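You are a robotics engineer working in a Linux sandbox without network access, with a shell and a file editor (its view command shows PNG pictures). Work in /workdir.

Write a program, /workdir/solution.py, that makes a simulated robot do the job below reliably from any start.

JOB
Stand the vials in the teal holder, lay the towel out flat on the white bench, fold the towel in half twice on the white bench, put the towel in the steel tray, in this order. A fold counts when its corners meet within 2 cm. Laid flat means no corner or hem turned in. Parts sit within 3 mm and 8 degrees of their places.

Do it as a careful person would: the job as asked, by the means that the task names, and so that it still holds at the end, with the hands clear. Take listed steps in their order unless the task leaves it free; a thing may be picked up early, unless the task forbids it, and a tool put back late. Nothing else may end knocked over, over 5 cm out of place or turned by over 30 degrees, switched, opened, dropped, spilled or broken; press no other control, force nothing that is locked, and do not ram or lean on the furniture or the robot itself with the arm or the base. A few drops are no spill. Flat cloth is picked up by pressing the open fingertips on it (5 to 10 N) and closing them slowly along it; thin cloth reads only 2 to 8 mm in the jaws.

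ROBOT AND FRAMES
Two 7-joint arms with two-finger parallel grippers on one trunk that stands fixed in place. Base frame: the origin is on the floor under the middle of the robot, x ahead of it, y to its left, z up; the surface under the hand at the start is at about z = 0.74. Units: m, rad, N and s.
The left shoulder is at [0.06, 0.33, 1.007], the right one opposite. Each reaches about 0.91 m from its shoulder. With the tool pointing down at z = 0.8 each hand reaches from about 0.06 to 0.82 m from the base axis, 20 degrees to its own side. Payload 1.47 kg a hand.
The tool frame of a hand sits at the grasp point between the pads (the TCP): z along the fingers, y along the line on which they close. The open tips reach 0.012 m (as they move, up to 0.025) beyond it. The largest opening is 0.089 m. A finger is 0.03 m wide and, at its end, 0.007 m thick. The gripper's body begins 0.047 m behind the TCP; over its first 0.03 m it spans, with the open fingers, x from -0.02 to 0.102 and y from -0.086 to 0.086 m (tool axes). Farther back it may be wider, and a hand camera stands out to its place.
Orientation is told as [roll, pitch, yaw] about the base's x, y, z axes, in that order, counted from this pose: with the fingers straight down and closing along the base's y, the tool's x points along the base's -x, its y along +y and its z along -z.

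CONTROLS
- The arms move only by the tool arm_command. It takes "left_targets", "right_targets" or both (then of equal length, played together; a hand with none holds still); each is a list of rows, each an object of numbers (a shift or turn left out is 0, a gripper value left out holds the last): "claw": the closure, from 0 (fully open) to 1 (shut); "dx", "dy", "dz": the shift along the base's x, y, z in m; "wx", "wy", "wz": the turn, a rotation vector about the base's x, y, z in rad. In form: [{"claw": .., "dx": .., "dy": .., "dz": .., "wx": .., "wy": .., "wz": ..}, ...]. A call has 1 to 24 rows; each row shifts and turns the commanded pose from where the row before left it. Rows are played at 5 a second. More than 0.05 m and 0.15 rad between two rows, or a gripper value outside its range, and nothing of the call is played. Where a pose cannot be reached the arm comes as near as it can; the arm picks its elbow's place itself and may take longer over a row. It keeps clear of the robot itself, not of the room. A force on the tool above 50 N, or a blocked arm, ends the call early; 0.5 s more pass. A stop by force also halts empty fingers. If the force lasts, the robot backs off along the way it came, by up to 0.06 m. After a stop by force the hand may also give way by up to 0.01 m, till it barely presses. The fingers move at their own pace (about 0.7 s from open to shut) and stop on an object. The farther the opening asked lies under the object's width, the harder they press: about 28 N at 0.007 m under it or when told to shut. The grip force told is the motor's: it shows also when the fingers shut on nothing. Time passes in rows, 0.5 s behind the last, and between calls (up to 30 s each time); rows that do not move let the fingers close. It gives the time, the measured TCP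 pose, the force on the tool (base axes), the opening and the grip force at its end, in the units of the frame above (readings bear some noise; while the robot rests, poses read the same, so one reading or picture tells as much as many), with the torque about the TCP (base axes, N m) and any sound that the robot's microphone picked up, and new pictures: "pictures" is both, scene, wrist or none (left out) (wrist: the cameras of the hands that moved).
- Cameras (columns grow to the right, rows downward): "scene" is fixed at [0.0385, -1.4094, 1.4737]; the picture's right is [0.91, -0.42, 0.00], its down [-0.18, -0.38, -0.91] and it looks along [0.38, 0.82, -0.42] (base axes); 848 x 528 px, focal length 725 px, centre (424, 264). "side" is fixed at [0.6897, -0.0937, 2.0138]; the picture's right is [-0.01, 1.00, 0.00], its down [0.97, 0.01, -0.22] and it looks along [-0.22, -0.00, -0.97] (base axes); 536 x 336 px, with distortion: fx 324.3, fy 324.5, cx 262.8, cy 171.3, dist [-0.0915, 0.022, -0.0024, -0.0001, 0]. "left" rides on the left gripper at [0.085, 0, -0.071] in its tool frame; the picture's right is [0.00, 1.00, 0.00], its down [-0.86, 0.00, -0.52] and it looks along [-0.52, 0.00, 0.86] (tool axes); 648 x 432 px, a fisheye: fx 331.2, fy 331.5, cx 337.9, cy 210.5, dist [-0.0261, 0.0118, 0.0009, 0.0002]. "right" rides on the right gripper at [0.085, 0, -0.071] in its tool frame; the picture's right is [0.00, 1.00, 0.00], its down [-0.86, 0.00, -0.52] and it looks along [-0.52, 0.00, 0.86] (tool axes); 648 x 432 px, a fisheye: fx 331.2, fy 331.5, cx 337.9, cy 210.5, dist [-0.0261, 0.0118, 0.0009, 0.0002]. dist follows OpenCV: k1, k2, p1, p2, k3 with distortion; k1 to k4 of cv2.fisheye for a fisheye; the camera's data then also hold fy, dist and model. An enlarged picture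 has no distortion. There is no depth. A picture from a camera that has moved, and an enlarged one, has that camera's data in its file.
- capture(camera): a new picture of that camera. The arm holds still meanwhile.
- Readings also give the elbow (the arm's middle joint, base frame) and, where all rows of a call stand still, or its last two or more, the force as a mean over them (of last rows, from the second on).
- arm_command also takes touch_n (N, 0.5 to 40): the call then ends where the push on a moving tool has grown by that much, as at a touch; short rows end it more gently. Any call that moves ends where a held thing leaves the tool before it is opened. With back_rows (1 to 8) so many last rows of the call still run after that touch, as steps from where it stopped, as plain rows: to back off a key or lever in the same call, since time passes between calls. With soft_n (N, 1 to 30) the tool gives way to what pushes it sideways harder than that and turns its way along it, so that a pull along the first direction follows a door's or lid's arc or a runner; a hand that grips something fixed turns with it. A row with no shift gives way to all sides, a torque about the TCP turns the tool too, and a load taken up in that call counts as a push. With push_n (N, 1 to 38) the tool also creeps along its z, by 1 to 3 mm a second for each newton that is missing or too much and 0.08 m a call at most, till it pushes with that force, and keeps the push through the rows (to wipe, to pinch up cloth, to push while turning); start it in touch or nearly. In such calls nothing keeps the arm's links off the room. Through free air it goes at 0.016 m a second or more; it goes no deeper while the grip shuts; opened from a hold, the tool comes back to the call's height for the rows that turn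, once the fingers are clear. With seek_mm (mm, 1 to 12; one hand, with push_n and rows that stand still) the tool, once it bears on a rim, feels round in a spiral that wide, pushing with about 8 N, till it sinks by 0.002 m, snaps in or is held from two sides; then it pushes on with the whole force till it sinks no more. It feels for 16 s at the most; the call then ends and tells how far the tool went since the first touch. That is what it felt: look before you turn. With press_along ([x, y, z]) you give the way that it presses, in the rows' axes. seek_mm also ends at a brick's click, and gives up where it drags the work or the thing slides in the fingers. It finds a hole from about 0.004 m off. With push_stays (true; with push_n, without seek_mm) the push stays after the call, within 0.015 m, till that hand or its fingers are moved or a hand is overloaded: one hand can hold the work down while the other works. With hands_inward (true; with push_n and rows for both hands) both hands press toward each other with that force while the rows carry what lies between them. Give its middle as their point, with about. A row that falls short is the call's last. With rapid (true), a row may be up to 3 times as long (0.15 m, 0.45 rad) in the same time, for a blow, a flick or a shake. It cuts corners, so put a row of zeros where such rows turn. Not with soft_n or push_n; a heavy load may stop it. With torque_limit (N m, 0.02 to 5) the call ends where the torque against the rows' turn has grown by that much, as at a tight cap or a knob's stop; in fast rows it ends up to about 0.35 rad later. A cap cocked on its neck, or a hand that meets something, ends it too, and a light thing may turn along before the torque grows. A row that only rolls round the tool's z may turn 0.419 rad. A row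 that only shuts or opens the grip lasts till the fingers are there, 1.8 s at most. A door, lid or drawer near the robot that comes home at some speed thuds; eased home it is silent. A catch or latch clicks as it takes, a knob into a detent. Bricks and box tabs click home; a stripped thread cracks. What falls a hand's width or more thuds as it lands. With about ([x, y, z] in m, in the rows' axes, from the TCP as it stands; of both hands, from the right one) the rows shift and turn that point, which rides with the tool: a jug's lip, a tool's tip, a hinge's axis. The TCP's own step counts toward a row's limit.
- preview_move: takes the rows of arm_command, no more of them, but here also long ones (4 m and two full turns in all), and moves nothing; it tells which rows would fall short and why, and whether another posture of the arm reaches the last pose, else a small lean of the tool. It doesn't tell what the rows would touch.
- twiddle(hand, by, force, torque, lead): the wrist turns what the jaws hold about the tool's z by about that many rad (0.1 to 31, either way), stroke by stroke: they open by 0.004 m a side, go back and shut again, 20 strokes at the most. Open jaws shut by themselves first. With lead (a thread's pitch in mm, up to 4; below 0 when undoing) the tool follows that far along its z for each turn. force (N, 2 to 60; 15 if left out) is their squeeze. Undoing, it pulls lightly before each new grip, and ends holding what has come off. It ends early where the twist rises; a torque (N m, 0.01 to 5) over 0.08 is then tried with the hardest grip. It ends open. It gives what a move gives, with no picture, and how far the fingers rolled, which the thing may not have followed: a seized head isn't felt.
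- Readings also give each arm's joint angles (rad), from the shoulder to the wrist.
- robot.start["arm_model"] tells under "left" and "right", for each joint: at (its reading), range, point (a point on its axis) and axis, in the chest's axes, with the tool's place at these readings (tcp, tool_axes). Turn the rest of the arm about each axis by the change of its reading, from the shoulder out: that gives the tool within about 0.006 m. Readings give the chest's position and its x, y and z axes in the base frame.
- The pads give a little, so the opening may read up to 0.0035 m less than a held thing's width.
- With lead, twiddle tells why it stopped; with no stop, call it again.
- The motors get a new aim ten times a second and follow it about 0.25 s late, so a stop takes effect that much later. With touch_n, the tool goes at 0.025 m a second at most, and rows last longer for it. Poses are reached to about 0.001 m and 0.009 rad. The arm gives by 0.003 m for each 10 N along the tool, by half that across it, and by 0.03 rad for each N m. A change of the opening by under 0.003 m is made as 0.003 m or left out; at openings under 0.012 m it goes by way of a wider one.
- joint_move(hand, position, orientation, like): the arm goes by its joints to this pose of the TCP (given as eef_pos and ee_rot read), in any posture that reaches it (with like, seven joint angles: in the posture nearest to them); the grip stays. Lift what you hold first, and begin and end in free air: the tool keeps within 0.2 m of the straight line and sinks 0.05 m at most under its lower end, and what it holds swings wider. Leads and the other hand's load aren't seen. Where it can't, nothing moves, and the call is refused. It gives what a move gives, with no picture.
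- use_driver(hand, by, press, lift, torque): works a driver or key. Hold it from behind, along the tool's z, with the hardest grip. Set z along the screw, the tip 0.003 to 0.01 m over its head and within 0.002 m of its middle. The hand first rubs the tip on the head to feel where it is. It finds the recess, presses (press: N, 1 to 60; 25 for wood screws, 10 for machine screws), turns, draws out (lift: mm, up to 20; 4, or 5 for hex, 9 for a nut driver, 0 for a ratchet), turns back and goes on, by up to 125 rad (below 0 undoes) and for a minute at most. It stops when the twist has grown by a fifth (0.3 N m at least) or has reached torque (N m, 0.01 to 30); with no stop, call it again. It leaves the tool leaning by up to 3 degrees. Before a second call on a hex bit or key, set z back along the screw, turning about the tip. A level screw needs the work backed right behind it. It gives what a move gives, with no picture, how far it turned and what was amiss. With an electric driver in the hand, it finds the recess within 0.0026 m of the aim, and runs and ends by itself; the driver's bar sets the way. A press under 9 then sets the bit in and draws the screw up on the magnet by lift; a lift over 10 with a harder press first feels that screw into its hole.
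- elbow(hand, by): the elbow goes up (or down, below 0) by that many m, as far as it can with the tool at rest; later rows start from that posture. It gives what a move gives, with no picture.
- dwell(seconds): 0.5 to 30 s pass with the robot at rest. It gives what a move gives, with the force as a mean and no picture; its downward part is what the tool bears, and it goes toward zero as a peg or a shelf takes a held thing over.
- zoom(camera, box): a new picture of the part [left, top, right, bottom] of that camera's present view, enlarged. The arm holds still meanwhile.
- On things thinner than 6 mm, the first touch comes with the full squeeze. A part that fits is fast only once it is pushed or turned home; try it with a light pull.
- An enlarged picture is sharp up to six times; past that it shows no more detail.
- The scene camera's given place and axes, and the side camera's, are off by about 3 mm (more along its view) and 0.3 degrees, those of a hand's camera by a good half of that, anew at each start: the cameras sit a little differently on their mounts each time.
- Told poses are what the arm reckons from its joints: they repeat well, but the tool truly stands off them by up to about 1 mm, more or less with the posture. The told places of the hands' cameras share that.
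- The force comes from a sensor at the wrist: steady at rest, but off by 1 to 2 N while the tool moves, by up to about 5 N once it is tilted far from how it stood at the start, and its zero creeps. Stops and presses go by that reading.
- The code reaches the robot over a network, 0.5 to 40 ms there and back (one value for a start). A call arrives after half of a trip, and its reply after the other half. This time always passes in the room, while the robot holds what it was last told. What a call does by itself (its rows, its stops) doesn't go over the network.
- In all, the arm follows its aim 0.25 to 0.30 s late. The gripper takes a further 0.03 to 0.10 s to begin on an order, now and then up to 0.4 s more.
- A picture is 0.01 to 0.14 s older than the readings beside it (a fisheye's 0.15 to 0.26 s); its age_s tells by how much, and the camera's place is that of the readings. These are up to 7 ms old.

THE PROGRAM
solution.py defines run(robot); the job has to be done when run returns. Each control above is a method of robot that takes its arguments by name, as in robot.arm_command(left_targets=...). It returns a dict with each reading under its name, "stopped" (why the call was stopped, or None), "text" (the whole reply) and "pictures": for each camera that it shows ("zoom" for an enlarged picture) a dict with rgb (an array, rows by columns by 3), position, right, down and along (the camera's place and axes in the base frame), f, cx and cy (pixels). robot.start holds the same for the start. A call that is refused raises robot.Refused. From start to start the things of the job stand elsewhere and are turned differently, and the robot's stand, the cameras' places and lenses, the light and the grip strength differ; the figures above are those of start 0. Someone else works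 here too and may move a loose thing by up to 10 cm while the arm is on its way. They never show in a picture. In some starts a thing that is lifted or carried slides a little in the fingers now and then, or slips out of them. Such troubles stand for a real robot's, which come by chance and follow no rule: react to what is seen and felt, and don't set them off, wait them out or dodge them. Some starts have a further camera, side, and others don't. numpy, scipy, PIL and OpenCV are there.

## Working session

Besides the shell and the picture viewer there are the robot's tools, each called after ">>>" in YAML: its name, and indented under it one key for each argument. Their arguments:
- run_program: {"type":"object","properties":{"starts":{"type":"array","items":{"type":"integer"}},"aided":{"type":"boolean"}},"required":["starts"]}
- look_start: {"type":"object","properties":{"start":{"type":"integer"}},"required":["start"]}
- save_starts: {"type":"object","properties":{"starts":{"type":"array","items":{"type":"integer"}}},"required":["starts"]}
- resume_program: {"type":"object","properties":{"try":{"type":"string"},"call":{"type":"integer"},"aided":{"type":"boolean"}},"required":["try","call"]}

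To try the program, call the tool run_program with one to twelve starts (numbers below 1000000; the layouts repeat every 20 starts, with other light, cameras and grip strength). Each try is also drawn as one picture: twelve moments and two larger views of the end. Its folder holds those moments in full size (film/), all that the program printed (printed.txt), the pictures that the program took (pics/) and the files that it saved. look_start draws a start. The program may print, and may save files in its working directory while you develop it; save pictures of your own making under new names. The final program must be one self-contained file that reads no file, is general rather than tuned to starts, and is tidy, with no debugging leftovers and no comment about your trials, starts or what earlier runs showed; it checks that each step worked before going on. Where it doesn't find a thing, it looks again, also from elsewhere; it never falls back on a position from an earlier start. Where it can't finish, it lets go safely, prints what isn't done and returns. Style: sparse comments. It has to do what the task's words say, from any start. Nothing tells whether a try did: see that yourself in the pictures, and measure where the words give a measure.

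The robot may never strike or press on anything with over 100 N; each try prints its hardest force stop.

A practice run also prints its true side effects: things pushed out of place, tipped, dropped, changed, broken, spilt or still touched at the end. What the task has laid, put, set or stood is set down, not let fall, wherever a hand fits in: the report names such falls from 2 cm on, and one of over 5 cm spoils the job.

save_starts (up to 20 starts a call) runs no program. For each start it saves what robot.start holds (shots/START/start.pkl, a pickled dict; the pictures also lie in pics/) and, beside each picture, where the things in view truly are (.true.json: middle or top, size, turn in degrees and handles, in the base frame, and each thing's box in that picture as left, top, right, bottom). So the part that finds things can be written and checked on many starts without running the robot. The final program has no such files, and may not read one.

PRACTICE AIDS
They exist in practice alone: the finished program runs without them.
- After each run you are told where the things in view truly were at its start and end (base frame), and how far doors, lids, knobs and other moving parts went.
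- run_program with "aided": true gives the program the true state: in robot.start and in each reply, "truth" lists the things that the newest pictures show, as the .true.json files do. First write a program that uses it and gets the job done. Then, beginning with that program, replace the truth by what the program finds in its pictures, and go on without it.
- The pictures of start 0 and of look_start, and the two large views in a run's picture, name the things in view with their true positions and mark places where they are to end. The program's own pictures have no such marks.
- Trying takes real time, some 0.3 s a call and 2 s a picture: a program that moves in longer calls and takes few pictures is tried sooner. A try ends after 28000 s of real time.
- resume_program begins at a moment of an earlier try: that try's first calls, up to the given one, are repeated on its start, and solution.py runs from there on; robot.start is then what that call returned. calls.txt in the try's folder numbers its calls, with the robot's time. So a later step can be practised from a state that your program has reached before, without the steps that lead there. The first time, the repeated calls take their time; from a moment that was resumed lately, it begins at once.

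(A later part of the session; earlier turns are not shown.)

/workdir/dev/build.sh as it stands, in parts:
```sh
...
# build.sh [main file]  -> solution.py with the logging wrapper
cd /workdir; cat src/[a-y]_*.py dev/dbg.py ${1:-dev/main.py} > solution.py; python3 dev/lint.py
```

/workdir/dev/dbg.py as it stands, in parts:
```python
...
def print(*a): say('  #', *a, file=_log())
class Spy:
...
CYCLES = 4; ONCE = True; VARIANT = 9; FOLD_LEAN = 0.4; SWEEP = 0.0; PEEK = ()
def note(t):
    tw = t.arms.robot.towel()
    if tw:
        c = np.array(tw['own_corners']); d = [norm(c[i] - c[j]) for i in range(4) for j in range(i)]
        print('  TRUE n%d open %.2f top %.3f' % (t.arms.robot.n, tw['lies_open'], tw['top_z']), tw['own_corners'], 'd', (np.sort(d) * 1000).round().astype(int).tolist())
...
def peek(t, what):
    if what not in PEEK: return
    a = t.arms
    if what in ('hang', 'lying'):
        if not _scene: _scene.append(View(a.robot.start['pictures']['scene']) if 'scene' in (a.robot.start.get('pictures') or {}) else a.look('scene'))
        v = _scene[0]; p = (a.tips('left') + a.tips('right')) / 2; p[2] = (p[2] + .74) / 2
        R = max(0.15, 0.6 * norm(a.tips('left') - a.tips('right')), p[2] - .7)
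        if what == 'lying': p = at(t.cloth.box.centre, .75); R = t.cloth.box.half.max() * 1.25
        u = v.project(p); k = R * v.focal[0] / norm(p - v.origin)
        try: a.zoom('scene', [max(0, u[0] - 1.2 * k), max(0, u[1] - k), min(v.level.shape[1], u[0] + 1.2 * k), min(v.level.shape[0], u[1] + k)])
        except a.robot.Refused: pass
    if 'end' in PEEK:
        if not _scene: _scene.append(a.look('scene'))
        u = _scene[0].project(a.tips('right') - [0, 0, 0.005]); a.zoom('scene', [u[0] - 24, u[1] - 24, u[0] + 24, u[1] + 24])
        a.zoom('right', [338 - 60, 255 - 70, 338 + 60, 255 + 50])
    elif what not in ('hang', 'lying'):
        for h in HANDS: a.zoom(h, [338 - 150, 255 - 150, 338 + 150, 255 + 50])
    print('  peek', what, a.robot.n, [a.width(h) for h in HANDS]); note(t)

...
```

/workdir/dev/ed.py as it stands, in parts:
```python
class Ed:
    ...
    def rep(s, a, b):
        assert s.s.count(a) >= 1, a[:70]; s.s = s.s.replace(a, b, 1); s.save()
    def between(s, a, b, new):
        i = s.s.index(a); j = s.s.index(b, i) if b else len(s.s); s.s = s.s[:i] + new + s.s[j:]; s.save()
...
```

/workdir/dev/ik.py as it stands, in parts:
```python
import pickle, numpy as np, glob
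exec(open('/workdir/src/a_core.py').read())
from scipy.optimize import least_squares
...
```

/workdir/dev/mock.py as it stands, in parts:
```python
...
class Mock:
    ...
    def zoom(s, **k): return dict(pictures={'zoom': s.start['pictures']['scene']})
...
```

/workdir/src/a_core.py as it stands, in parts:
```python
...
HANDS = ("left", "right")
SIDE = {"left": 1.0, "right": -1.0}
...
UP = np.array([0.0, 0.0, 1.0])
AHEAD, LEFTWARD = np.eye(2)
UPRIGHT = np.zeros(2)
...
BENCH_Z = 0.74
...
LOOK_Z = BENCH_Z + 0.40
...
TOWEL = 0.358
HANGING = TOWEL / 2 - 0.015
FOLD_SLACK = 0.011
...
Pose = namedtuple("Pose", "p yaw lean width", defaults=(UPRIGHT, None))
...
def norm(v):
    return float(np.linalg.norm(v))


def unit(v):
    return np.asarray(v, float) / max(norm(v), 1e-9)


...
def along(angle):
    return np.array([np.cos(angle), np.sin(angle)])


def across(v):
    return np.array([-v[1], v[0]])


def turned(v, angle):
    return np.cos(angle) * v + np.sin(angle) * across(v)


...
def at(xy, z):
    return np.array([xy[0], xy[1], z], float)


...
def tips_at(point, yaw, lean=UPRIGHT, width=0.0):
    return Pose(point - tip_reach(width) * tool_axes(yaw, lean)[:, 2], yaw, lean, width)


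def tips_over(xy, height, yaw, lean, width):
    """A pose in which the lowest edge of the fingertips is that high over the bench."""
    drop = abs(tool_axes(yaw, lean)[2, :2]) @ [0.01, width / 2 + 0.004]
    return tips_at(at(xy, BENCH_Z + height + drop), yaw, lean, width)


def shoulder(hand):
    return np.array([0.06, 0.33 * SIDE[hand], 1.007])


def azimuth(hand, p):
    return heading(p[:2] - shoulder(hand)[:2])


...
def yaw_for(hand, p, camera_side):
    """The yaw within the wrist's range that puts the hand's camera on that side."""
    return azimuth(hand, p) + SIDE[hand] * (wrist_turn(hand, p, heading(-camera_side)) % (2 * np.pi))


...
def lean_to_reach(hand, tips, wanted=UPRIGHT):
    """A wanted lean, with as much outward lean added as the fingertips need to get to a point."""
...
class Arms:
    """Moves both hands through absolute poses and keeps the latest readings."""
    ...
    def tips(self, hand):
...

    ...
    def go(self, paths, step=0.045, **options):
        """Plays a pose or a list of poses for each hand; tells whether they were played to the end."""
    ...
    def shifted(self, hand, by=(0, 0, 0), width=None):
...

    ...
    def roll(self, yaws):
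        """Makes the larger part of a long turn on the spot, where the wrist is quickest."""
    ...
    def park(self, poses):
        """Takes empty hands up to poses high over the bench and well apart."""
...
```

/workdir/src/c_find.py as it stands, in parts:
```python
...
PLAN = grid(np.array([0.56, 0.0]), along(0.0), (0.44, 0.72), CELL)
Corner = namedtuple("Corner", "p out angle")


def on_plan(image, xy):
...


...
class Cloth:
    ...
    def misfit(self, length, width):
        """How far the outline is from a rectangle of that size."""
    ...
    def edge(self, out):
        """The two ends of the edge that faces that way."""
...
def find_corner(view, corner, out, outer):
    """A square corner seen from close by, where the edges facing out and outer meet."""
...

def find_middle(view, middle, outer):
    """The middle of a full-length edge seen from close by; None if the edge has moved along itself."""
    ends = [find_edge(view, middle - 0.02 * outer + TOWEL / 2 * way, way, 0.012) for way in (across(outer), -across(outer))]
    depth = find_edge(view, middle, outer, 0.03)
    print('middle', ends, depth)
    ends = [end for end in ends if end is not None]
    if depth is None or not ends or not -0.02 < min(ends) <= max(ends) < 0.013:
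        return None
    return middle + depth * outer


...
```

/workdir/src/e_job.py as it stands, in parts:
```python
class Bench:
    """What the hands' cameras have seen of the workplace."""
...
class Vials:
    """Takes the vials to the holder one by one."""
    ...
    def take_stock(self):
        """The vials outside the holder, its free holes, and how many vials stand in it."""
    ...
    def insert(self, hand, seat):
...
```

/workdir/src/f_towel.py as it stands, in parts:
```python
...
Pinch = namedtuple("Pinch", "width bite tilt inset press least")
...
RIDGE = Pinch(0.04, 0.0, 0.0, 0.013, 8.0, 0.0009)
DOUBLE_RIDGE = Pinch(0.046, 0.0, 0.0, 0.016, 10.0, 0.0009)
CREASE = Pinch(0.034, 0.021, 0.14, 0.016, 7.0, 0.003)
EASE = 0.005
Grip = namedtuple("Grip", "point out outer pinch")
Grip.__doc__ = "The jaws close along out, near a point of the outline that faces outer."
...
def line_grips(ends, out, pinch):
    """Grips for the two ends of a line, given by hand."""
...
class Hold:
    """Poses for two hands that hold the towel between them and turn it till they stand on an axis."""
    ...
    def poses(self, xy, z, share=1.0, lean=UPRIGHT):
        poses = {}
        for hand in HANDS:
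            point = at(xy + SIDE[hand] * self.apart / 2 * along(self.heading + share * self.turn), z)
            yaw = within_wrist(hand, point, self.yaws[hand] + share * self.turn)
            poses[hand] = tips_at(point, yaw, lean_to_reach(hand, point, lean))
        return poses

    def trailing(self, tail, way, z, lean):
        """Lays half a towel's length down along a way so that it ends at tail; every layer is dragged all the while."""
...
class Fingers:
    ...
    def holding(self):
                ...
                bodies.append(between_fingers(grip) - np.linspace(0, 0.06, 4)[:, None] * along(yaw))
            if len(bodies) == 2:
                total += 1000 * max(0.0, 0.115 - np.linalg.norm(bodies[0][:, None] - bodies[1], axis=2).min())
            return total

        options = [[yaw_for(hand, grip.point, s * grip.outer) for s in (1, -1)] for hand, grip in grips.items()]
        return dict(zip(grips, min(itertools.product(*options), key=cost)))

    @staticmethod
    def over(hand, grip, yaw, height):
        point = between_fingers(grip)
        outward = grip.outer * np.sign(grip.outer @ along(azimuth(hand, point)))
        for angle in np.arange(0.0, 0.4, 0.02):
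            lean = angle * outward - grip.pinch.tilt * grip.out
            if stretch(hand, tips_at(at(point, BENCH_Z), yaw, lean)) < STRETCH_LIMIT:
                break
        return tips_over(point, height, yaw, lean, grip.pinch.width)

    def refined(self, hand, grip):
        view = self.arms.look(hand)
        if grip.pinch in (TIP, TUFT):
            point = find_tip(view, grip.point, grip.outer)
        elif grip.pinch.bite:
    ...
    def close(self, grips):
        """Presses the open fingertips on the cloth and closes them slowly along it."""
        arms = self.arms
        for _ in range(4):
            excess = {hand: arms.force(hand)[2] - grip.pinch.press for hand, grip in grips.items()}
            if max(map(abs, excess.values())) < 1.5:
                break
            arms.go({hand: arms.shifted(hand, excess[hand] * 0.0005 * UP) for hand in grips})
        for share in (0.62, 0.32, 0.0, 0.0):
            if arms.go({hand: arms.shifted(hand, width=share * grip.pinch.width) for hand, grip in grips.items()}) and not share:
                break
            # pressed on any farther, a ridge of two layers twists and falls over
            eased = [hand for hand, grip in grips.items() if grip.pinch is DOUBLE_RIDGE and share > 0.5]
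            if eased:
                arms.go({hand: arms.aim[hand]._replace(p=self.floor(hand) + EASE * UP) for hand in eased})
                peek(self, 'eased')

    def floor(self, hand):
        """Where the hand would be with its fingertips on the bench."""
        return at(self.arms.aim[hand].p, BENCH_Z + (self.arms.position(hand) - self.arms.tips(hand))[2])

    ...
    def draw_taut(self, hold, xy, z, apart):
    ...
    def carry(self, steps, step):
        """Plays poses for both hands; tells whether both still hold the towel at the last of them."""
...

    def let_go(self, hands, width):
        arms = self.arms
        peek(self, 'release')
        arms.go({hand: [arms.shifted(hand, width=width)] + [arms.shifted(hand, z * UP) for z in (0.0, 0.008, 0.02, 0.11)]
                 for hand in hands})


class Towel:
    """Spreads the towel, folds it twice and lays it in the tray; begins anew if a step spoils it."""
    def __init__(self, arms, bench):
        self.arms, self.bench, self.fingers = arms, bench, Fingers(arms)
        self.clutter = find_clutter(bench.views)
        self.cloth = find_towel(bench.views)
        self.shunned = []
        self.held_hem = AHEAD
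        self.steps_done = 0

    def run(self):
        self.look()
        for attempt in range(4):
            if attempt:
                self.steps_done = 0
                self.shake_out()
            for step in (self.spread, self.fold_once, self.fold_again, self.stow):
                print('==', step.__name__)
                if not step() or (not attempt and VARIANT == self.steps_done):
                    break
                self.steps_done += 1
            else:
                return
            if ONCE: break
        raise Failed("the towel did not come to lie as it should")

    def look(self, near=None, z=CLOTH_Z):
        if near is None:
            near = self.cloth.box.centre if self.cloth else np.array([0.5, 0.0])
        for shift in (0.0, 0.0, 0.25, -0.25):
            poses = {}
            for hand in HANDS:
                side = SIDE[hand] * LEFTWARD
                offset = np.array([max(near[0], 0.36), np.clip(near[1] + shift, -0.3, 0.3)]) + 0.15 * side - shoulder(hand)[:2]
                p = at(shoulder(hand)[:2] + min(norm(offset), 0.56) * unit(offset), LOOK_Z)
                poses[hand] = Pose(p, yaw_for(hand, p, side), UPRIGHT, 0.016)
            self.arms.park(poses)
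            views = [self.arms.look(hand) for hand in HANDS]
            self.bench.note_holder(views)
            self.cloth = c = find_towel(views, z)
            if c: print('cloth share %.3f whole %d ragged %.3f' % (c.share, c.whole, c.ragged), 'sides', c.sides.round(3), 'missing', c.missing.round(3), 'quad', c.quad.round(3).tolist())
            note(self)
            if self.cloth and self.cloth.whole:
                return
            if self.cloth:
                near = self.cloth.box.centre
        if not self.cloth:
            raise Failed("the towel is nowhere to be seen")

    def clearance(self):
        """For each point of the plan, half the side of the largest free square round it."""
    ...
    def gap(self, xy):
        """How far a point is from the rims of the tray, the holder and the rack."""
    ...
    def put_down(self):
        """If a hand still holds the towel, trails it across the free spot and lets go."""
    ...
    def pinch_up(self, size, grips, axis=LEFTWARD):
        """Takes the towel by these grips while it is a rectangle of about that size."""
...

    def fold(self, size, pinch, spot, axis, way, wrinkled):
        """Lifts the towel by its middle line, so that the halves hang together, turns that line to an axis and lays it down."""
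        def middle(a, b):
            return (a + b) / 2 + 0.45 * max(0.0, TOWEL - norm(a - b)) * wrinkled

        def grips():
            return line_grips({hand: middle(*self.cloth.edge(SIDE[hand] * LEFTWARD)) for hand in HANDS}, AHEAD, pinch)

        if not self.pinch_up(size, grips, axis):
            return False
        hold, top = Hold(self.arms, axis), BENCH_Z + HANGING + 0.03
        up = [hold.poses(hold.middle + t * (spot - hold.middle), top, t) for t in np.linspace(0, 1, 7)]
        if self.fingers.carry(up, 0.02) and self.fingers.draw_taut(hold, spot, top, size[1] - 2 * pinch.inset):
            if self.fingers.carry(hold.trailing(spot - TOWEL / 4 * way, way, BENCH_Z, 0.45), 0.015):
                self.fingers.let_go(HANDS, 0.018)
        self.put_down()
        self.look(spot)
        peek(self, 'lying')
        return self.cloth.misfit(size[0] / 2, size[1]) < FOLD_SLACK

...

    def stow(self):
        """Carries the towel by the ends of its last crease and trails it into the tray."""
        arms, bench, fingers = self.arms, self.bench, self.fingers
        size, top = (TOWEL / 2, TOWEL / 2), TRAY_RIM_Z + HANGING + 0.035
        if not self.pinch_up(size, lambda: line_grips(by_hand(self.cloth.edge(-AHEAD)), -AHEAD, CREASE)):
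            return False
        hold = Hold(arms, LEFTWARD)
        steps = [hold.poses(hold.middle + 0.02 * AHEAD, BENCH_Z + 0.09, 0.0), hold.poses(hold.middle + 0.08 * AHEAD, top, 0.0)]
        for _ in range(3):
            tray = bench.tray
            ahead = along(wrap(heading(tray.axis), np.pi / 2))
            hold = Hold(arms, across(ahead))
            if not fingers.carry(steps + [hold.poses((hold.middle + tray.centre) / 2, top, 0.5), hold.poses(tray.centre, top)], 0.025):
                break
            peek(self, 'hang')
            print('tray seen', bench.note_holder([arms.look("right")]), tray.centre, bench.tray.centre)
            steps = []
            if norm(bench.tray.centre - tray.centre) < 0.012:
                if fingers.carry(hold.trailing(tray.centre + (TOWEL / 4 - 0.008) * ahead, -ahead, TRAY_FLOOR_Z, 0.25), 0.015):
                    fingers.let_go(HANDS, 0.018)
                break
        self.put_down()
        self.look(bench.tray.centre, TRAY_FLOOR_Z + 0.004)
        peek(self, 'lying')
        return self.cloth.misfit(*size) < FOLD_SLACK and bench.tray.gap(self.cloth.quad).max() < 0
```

View /workdir/view/s.png

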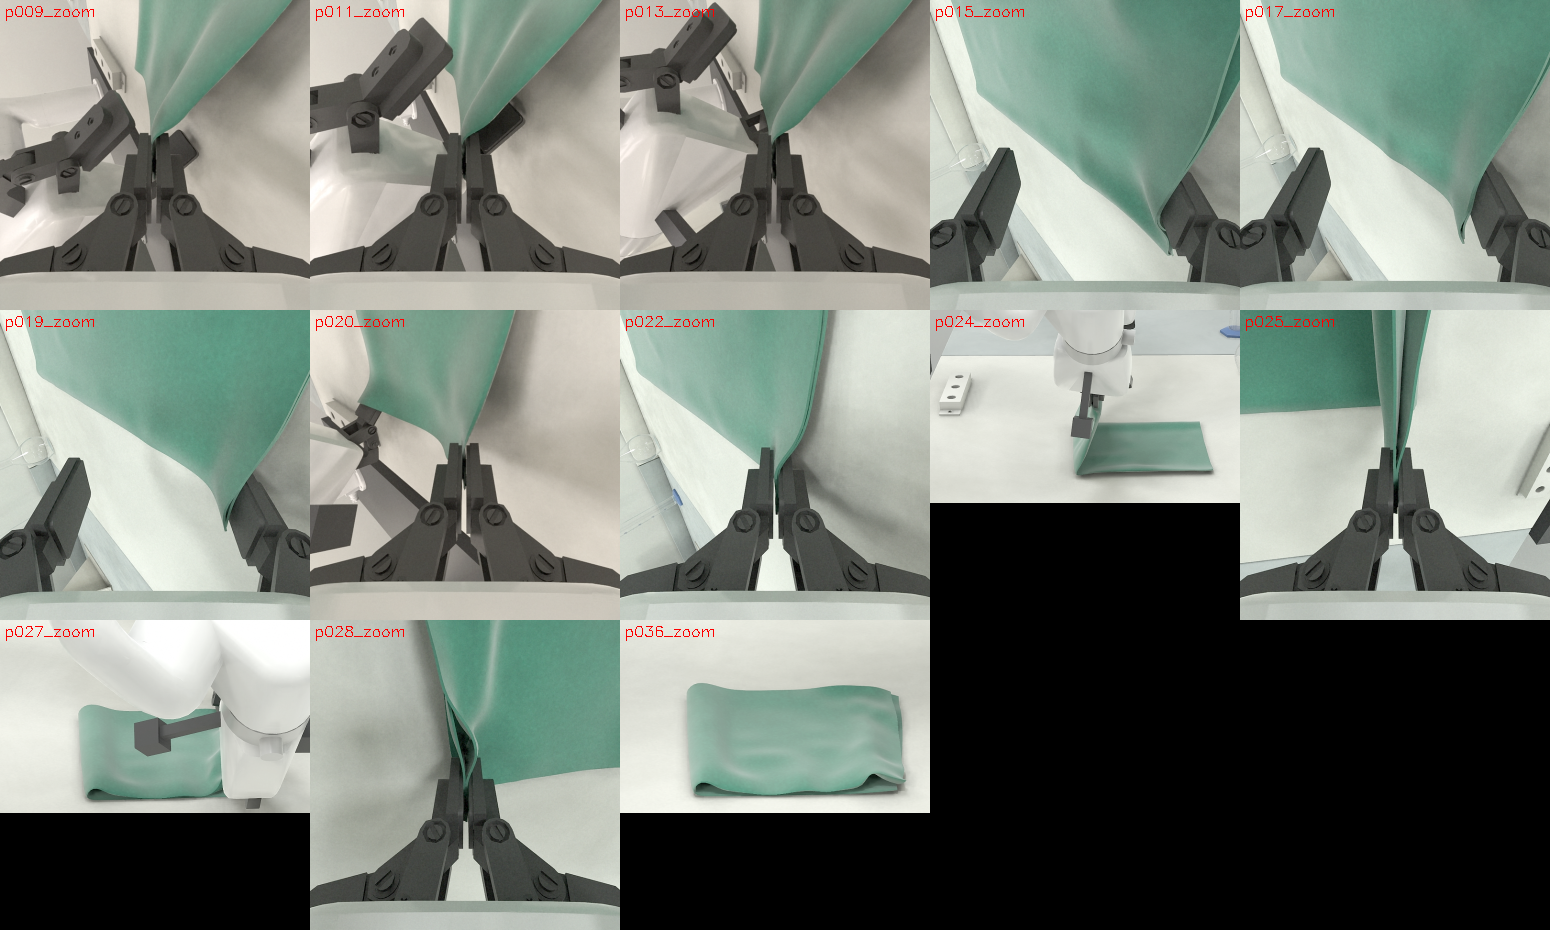

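```bash
cd /workdir
mkdir -p old; cp src/f_towel.py old/f_towel_ridge.py; cat dev/main_all.py dev/main_towel.py dev/ed.py dev/packs.py dev/mock.py dev/lint.py
```

```text
def run(robot):
    global DOUBLE_RIDGE, PEEK, VARIANT, FOLD_SLACK, CYCLES, ONCE
    PEEK = ('hang',); CYCLES = 6; ONCE = True
    np.set_printoptions(precision=4, suppress=True, legacy='1.25')
    h = int(np.asarray(robot.start['pictures']['scene']['rgb'], np.int64).sum())
    FOLD_SLACK = 0.02
    r = Spy(robot); a = Arms(r); b = Bench(a); r.limit = 1700
    try:
        Vials(a, b).run()
        Towel(a, b).run()
        print('DONE')
    except Failed as e:
        print('FAILED', e)
    except Exception:
        import traceback; print('FAILED crash', traceback.format_exc())
    print('real', _time.time() - r.t0)

def run(robot):
    global DOUBLE_RIDGE, PEEK, VARIANT, FOLD_SLACK, CYCLES, ONCE
    PEEK = ('hang',); CYCLES = 8; ONCE = False
    np.set_printoptions(precision=4, suppress=True, legacy='1.25')
    h = int(np.asarray(robot.start['pictures']['scene']['rgb'], np.int64).sum())
    VARIANT = h % 6 + 1; wide = h // 6 % 2; FOLD_SLACK = 0.02
    if wide: DOUBLE_RIDGE = DOUBLE_RIDGE._replace(width=.053)
    r = Spy(robot); a = Arms(r); b = Bench(a); r.limit = 2400
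    print('VARIANT', VARIANT, 'wide', wide)
    try:
        v = Vials(a, b); v.take_stock()
        Towel(a, b).run()
        print('DONE')
    except Failed as e:
        print('FAILED', e)
    except Exception:
        import traceback; print('FAILED crash', traceback.format_exc())
    print('real', _time.time() - r.t0)
class Ed:
    def __init__(s, p): s.p = '/workdir/' + p; s.s = open(s.p).read()
    def rep(s, a, b):
        assert s.s.count(a) >= 1, a[:70]; s.s = s.s.replace(a, b, 1); s.save()
    def between(s, a, b, new):
        i = s.s.index(a); j = s.s.index(b, i) if b else len(s.s); s.s = s.s[:i] + new + s.s[j:]; s.save()
    def save(s): open(s.p, 'w').write(s.s)
# packs.py dirs : outline measures against true corner offsets for folded states (order: bottom-outer, bottom-inner, top-inner, top-outer)
import sys, re, os, numpy as np
for d in sys.argv[1:]:
    stage = '?'; last = None; w = ''; order = np.arange(4); flat = None; held = None
    try: L = open(d + '/log.txt').read().split('\n')
    except OSError: continue
    for l in L:
        l = l.strip()[2:].strip()
        if l.startswith('=='): stage = l[3:]
        elif l.startswith('widths'): w = ','.join('%.1f' % (1000 * x) for x in eval(l[7:]))
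        elif l.startswith('cloth'): last = l
        elif l.startswith('TRUE'):
            c = np.array(eval(re.search(r'\[\[.*?\]\]', l)[0])) * 1000; dd = eval(l.split(' d ')[1])
            if stage == 'spread' and c[:, 2].max() > 1000: held = c[:, 2] > np.sort(c[:, 2])[1]
            if not last: continue
            m = re.search(r'ragged (\S+) sides \[(.*?)\] missing \[(.*?)\]', last); last = None
            if not m: continue
            s = np.array(m[2].split(), float) * 1000; ms = np.array(m[3].split(), float) * 1000
            if stage == 'fold_once' and held is not None:
                far = c[:, 0] > c[:, 0].mean(); order = np.argsort(np.where(far, 2 + held, 1 - held))
            if stage not in os.environ.get('ST', 'fold_again stow') or s.max() > (400 if stage == 'fold_once' else 230): continue
            c = c[order]
            print(d.split('/')[-1].replace('_start', ':'), stage[-5:], 'w', w, 'sides', s.round().astype(int), 'rag %d' % (1000 * float(m[1])), 'miss %d' % ms.max(), 'D', dd[:2] if stage == 'fold_once' else dd[5],
                  str(np.array([c[0] - c[1], c[3] - c[2]]).round().astype(int).tolist() if stage == 'fold_once' else (c - np.r_[c[:, :2].mean(0), c[:, 2].min()]).round().astype(int).T.tolist()).replace(' ', ''))
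# kinematic mock with a painted towel, for catching crashes
import sys, pickle, os; sys.path.insert(0, '/workdir'); os.chdir('/tmp')
from solution import *
import solution as S
class Mock:
    class Refused(Exception): pass
    def __init__(s, n, drop=None):
        s.start = pickle.load(open('/workdir/shots/%d/start.pkl' % n, 'rb')); s.s = {k: v for k, v in s.start.items() if k not in ('pictures', 'truth')}
        s.o = np.array({0: (0, 0), 1: (0, .1), 4: (.1, 0), 11: (.15, .05), 19: (.05, .15)}[n]); s.n = 0; s.drop = drop
        s.shape = np.array([[.423, .067], [.6, .195], [.496, .336], [.42, .19]]) + s.o; s.stage = 0; s.high = False; s.maxlean = 0
    def reply(s): return dict(s.s, stopped=None, text='', pictures={})
    def dwell(s, **k): return s.reply()
    def joint_move(s, hand, position, orientation, like):
        s.s[hand + '_eef_pos'] = position; s.s[hand + '_ee_rot'] = orientation; s.s[hand + '_joint angles'] = list(like); return s.reply()
    def arm_command(s, **k):
        s.n += 1
        for h in HANDS:
            rows = k.get(h + '_targets', []); assert len(rows) <= 24
            for r in rows:
                d = np.array([r['dx'], r['dy'], r['dz']]); w = np.array([r['wx'], r['wy'], r['wz']])
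                assert norm(d) <= .05 and (norm(w) <= .15 or norm(d) < 1e-9), (d, w)
                p0 = np.array(s.s[h + '_eef_pos']); p = p0 + d; s.s[h + '_eef_pos'] = p.tolist()
                s.s[h + '_ee_rot'] = (Rotation.from_rotvec(w) * Rotation.from_euler('xyz', s.s[h + '_ee_rot'])).as_euler('xyz').tolist()
                j = list(s.s[h + '_joint angles']); j[6] += SIDE[h] * (w[2] - azimuth(h, p) + azimuth(h, p0)); s.s[h + '_joint angles'] = j
                if 'claw' in r:
                    was = s.s[h + '_grip_width']; s.s[h + '_grip_width'] = max(0.004, (1 - r['claw']) * .089)
                    if was < .005 and r['claw'] < 1 and s.high and p[2] < .8: s.next(); s.high = False
                if s.s[h + '_grip_width'] == .004 and p[2] > .85: s.high = True
                s.s[h + '_force'] = [0, 0, 8.0 * (p[2] < .769)]
        if s.drop and s.n >= s.drop and s.high: s.s['left_grip_width'] = 0.0; s.drop = None; s.stage = -1
        return s.reply()
    def next(s):
        s.stage += 1; c = np.array([max(.5, .4 + s.o[0]), s.o[1] - .08]); R = lambda c, a, b: Box(c, along(0.02), np.array([a, b])).corners()
        s.shape = [c + np.array([[-.15, -.15], [.04, -.04], [.15, .15], [-.04, .04]]), c + np.array([[.13, -.24], [.13, .24], [-.14, 0]]), R(c, .179, .179), R(c, .179, .09), R(c, .09, .09), R(s.o + [.427, -.415], .09, .09)][min(s.stage, 5)]
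    def capture(s, camera):
        p = dict(s.start['pictures'][camera])
        if camera in HANDS:
            R = Rotation.from_euler('xyz', s.s[camera + '_ee_rot']).as_matrix() @ FINGERS_DOWN
            p.update(position=s.s[camera + '_eef_pos'] + R @ [.085, 0, -.071], right=R @ [0, 1, 0], down=R @ unit([-.86, 0, -.52]), along=R @ unit([-.52, 0, .86]))
            v = View(p); im = np.full((432, 648, 3), 200, np.uint8)
            for poly, z, col in ((s.shape, .742, (50, 125, 100)), (Box(s.o + [.284, -.415], along(np.pi / 2), HOLDER_HALF).corners(), .763, (70, 150, 165)), (Box(s.o + [.284, -.415], along(np.pi / 2), HOLDER_HALF).corners(), .745, (70, 150, 165))):
                q = np.concatenate([np.linspace(a, b, 30) for a, b in zip(poly, np.roll(poly, -1, 0))])
                cv2.fillPoly(im, [np.int32(np.clip(v.project(np.c_[q, np.full(len(q), z)]), -2000, 2000) * 16)], col, shift=4)
            p['rgb'] = im
        return dict(pictures={camera: p})
    def zoom(s, **k): return dict(pictures={'zoom': s.start['pictures']['scene']})
def towel(n, drop=None, variant=1):
    m = Mock(n, drop); S.VARIANT = 9; S.ONCE = False
    r, a, b, t = setup(m, *m.o); t.cloth = None
    try: t.run(); say(n, drop, 'done', m.n)
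    except Failed as e: say(n, drop, 'failed', e)
if __name__ == '__main__':
    for n, d, v in ((0, None, 0), (11, None, 1), (4, None, 2), (19, 10, 1), (1, 60, 1)): towel(n, d, v)
# undefined globals, unknown method names, unused definitions
import sys, dis, builtins, re, types; sys.path.insert(0, '/workdir'); sys.dont_write_bytecode = True
import solution
src = open('/workdir/solution.py').read()
def walk(c):
    for i in dis.get_instructions(c):
        if i.opname == 'LOAD_GLOBAL' and not hasattr(solution, i.argval) and not hasattr(builtins, i.argval): print('UNDEFINED', i.argval, c.co_name)
    for k in c.co_consts:
        if isinstance(k, types.CodeType): walk(k)
walk(compile(src, 's', 'exec'))
for n in set(re.findall(r'(?:self|arms|bench|fingers|cloth)\.(\w+)', src)):
    if not re.search(r'def %s\b|\.%s\b[^=\n]*=|"[^"\n]*\b%s\b' % (n, n, n), src): print('UNKNOWN attr', n)
for n in re.findall(r'^\s*def (\w+)', src, re.M) + re.findall(r'^([A-Z_]+) =', src, re.M):
    if len(re.findall(r'\b%s\b' % n, src)) < 2 and not n.startswith('__') and n not in ('setup',): print('unused', n)
```

```bash
cd /workdir && python3 - <<'E'
import sys; sys.path.insert(0,'dev')
from ed import Ed
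e=Ed('src/a_core.py')
e.rep("[0.01, width / 2 + 0.004]","[0.015, width / 2 + 0.004]")
e.rep('''def shoulder(hand):''','''def lower_tip_at(point, yaw, lean, width):
    """A pose, leaning across the jaws, in which the lower fingertip's lowest edge is at a point."""
    rising = at(np.cos(norm(lean)) * unit(lean), np.sin(norm(lean)))
    return tips_at(point + (width / 2 + 0.007) * rising, yaw, lean, width)


def shoulder(hand):''')
e=Ed('src/c_find.py')
e.rep('''def find_middle(''','''def find_strip(view, middle, way):
    """The towel folded once, with its crease on the right; the crease's near end may be hidden."""
    left = across(way)
    near, far, crease = corners = [find_corner(view, middle + TOWEL / 2 * u + TOWEL / 4 * v, u, v)
                                   for u, v in ((-way, left), (way, left), (way, -left))]
    print('strip', corners)
    if any(corner is None for corner in corners):
        return None
    return Strip(near, far) if max(abs(norm(far - near) - TOWEL), abs(norm(far - crease) - TOWEL / 2)) < FOLD_SLACK else None


def find_middle(''')
e.rep('''Corner = namedtuple("Corner", "p out angle")''','''Corner = namedtuple("Corner", "p out angle")
Strip = namedtuple("Strip", "near far")''')
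e=Ed('src/f_towel.py')
e.rep("DOUBLE_RIDGE = Pinch(0.046, 0.0, 0.0, 0.016, 10.0, 0.0009)\n","")
e.rep("EASE = 0.005\n","SCOOP_TILT = 0.8\nSCOOP_BITE = 0.023\nCREASE_TILT = 0.7\n")
e.between("            # pressed on any farther","\n    def floor","")
e.rep('''    def let_go(self, hands, width):''','''    def scoop(self, corner, way):
        """The right hand raises the crease's end; a left finger slides under both layers from there to the open corner."""
        arms, left = self.arms, across(way)
        held, yaw = arms.tips("right")[:2], arms.aim["right"].yaw
        span = (corner - held) @ left

        def raised(forward, height, tilt, swing=0.0):
            return tips_at(at(held + forward * way, BENCH_Z + height), yaw + swing, tilt * turned(left, swing))

        def under(aside, depth, height=0.001, width=0.08):
            point = at(corner + (aside - span) * left + depth * way, BENCH_Z + height)
            return lower_tip_at(point, yaw_for("left", corner, -left), SCOOP_TILT * way, width)

        low, end, depth = raised(0.005, 0.03, CREASE_TILT), span - 0.018, SCOOP_BITE - 0.005
        ready = under(end, -0.03, 0.12)
        arms.go({"left": arms.aim["left"]._replace(p=ready.p + at(0.1 * way + 0.05 * left, 0.1))})
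        arms.roll({"left": ready.yaw})
        for _ in range(3):
            if "right" not in self.holding() or not arms.go({"left": ready}):
                break
            arms.go({"right": [low, raised(0.014, 0.056, 1.05, 0.25)]}, step=0.01)
            arms.go({"left": [under(0.065, -0.06, 0.06), under(0.021, -0.05, 0.03), under(0.021, -0.01, 0.006)]})
            if (arms.go({"left": [under(0.021, 0.01), under(0.021, depth + 0.013), under(0.055, depth + 0.01)]}, step=0.006)
                    and arms.go({"left": under(0.095, depth + 0.005), "right": low}, step=0.005)
                    and arms.go({"left": under(end, depth)}, step=0.005, touch_n=3.0)):
                peek(self, 'scooped')
                arms.go({"left": [under(end, depth, width=width) for width in (*np.linspace(0.07, 0.012, 7), 0.0)]})
                print('widths', [arms.width(h) for h in HANDS])
                if len(self.holding()) == 2 and arms.width("left") > 0.8 * min(arms.width("right"), 0.0024):
                    return True
            arms.go({"left": [arms.shifted("left", width=0.02), arms.shifted("left", at(-0.04 * way, 0.01))]}, step=0.01)
        return False

    def turn_over(self, far, way):
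        """Carries the end that both hands hold over to the far one; the right hand rolls over with it."""
        arms, left = self.arms, across(way)
        start, yaws = {hand: arms.tips(hand) for hand in HANDS}, {hand: arms.aim[hand].yaw for hand in HANDS}
        apart = (start["left"] - start["right"])[:2] @ left

        def poses(share):
            ends = {"left": far - (SCOOP_BITE + 0.005) * way - 0.014 * left, "right": far - 0.016 * way - (0.014 + apart) * left}
            points = {hand: start[hand] + np.sin(np.pi * share / 2) ** 2 * (at(ends[hand], BENCH_Z + 0.013) - start[hand])
                      + 0.105 * np.sin(np.pi * share) * UP for hand in HANDS}
            leans = {"left": np.interp(share, (0.0, 0.6), (SCOOP_TILT, -0.2)) * way, "right": CREASE_TILT * left}
            rolls = {"left": 0.0, "right": -np.pi * min(1.0, 1.1 * share)}
            return {hand: tips_at(p, yaws[hand] + rolls[hand], lean_to_reach(hand, p, leans[hand])) for hand, p in points.items()}

        if not self.carry([poses(share) for share in (0.125, 0.25, 0.375, 0.5, 0.5)], 0.02):
            return
        seen = find_corner(arms.look("left"), far, way, left)
        print('far', far, seen); note(self)
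        far = far if seen is None else seen
        if self.carry([poses(share) for share in (0.625, 0.75, 0.875, 1.0)], 0.02):
            peek(self, 'turned')
            arms.go({hand: [arms.shifted(hand, width=width)] + [arms.shifted(hand, at(-k * back * left, z)) for k, z in ((0, 0), (1, 0.01), (1.5, 0.1))]
                     for hand, width, back in (("left", 0.04, 0.0), ("right", 0.014, 0.02))}, step=0.02)

    def let_go(self, hands, width):''')
e.between("    def fold(self, size,","    def stow(self)",'''    def strip_place(self):
        """Where the towel, folded once, leaves room for the hands, and a heading that the left wrist can point along."""
        room = np.minimum(*(on_plan(self.clearance(), PLAN + s * TOWEL / 4 * AHEAD) for s in (1, -1))) - TOWEL / 4
        elbow_room = self.bench.tray.gap(PLAN - [TOWEL / 2 - 0.03, TOWEL / 4])
        score = 4 * np.minimum(room, 0.02) + 2 * np.minimum(elbow_room, 0.11) - np.linalg.norm(PLAN - [0.49, 0.01], axis=2)
        middle = PLAN.reshape(-1, 2)[score.argmax()]
        return middle, along(np.clip(azimuth("left", middle + [-TOWEL / 2, TOWEL / 4]) + 0.65, 0.0, 0.5))

    def fold_once(self):
        """Lifts the towel by its middle line, so that the halves hang together, and trails it out lengthwise.
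        The hem that was held keeps a curl and would tuck under if it led; turned this way, it trails."""
        def middle(a, b):
            return (a + b) / 2 + 0.45 * max(0.0, TOWEL - norm(a - b)) * self.held_hem

        def grips():
            return line_grips({hand: middle(*self.cloth.edge(SIDE[hand] * LEFTWARD)) for hand in HANDS}, AHEAD, RIDGE)

        arms, fingers = self.arms, self.fingers
        spot, way = self.strip_place()
        print('strip place', spot, way)
        if not self.pinch_up((TOWEL, TOWEL), grips, way):
            return False
        hold, top, left = Hold(arms, way), BENCH_Z + HANGING + 0.03, across(way)
        up = [hold.poses(hold.middle + t * (spot - hold.middle), top, t) for t in np.linspace(0, 1, 7)]
        if (fingers.carry(up, 0.02) and fingers.draw_taut(hold, spot, top, TOWEL - 2 * RIDGE.inset)
                and fingers.carry(hold.trailing(spot + TOWEL / 4 * left, -left, BENCH_Z, 0.45), 0.015)):
            arms.go({"right": arms.shifted("right", width=0.014)})
            fingers.let_go(["left"], 0.018)
            arms.park({"left": self.viewpoint("left", spot + 0.1 * LEFTWARD)})
            self.strip = find_strip(arms.look("left"), spot, way)
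            note(self)
            if self.strip:
                return True
            fingers.let_go(["right"], 0.018)
        self.put_down()
        self.look(spot)
        return False

    def fold_again(self):
        """Turns the near end over to the far one; the right hand's jaws are still round the crease."""
        (near, far), fingers = self.strip, self.fingers
        way = unit(far - near)
        self.arms.go({"right": self.arms.shifted("right", width=0.0)})
        if fingers.scoop(near, way):
            fingers.turn_over(far, way)
        self.put_down()
        self.look(far - TOWEL / 4 * (way + across(way)))
        peek(self, 'lying')
        return self.cloth.misfit(TOWEL / 2, TOWEL / 2) < FOLD_SLACK

''')
e.between("            poses = {}\n            for hand in HANDS:\n                side = SIDE","            views = [self.arms.look",'''            middle = np.array([max(near[0], 0.36), np.clip(near[1] + shift, -0.3, 0.3)])
            self.arms.park({hand: self.viewpoint(hand, middle + 0.15 * SIDE[hand] * LEFTWARD) for hand in HANDS})
''')
e.rep('''    def look(self, near=None''','''    @staticmethod
    def viewpoint(hand, xy):
        offset = xy - shoulder(hand)[:2]
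        p = at(shoulder(hand)[:2] + min(norm(offset), 0.56) * unit(offset), LOOK_Z)
        return Pose(p, yaw_for(hand, p, SIDE[hand] * LEFTWARD), UPRIGHT, 0.016)

    def look(self, near=None''')
e.rep("        self.held_hem = AHEAD\n","        self.held_hem = -AHEAD\n        self.strip = None\n")
e.rep("if not step() or (not attempt and VARIANT == self.steps_done):","if not step():")
e=Ed('dev/dbg.py')
e.rep("    elif what not in ('hang', 'lying'):","    elif what in ('scooped', 'turned'): a.zoom('left', [338 - 200, 255 - 120, 338 + 200, 255 + 130])\n    elif what not in ('hang', 'lying'):")
e=Ed('dev/mock.py')
e.rep("R(c, .179, .09), R(c, .09, .09)","R(s.t.strip_place()[0], .179, .09), R(c, .09, .09)")
e.rep("t.cloth = None","t.cloth = None; m.t = t")
E
cat > dev/main_towel.py <<'E'

def run(robot):
    global CREASE, PEEK, VARIANT, FOLD_SLACK, CYCLES, ONCE
    PEEK = (); CYCLES = 6; ONCE = True
    np.set_printoptions(precision=4, suppress=True, legacy='1.25')
    h = int(np.asarray(robot.start['pictures']['scene']['rgb'], np.int64).sum())
    VARIANT = h % 3; FOLD_SLACK = 0.025
    CREASE = [CREASE, CREASE._replace(width=.04, bite=.028, tilt=.1), CREASE._replace(width=.04, bite=.03, tilt=.22)][VARIANT]
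    r = Spy(robot); a = Arms(r); b = Bench(a); r.limit = 2000
    print('VARIANT', VARIANT)
    fold = Towel.fold_again
    def fold_again(self):
        global PEEK
        PEEK = ('scooped', 'turned', 'lying', 'lifted', 'hang'); return fold(self)
    Towel.fold_again = fold_again
    try:
        v = Vials(a, b); v.take_stock()
        Towel(a, b).run()
        print('DONE')
    except Failed as e:
        print('FAILED', e)
    except Exception:
        import traceback; print('FAILED crash', traceback.format_exc())
    print('real', _time.time() - r.t0)
E
dev/build.sh dev/main_towel.py; python3 dev/mock.py; grep -E "strip|==" /tmp/log.txt | head -30
```

```text
UNKNOWN attr LOOKOUTS
0 None done 81
11 None done 81
4 None done 81
19 10 done 107
1 60 done 164
  # == spread
  # == fold_once
  # strip place [0.49 0.01] [1. 0.]
  # strip [array([0.3085, 0.0975]), array([0.669, 0.104]), array([ 0.6715, -0.0785])]
  # == fold_again
  # == stow
  # == spread
  # == fold_once
  # strip place [0.558 0.01 ] [0.9997 0.0243]
  # strip [array([0.3758, 0.0971]), array([0.7362, 0.1049]), array([ 0.7402, -0.0776])]
  # == fold_again
  # == stow
  # == spread
  # == fold_once
  # strip place [0.508 0.01 ] [1. 0.]
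  # strip [array([0.3265, 0.0975]), array([0.687, 0.104]), array([ 0.6895, -0.0785])]
  # == fold_again
  # == stow
  # == spread
  # == fold_once
  # strip place [0.49 0.06] [0.9996 0.0266]
  # strip [array([0.3076, 0.1472]), array([0.668 , 0.1553]), array([ 0.6719, -0.0277])]
  # == fold_again
  # == stow
  # == spread
  # == fold_once
  # strip place [0.49 0.01] [1. 0.]
  # strip [array([0.3085, 0.0975]), array([0.669, 0.104]), array([ 0.6715, -0.0785])]
  # == fold_again
  # == spread
```

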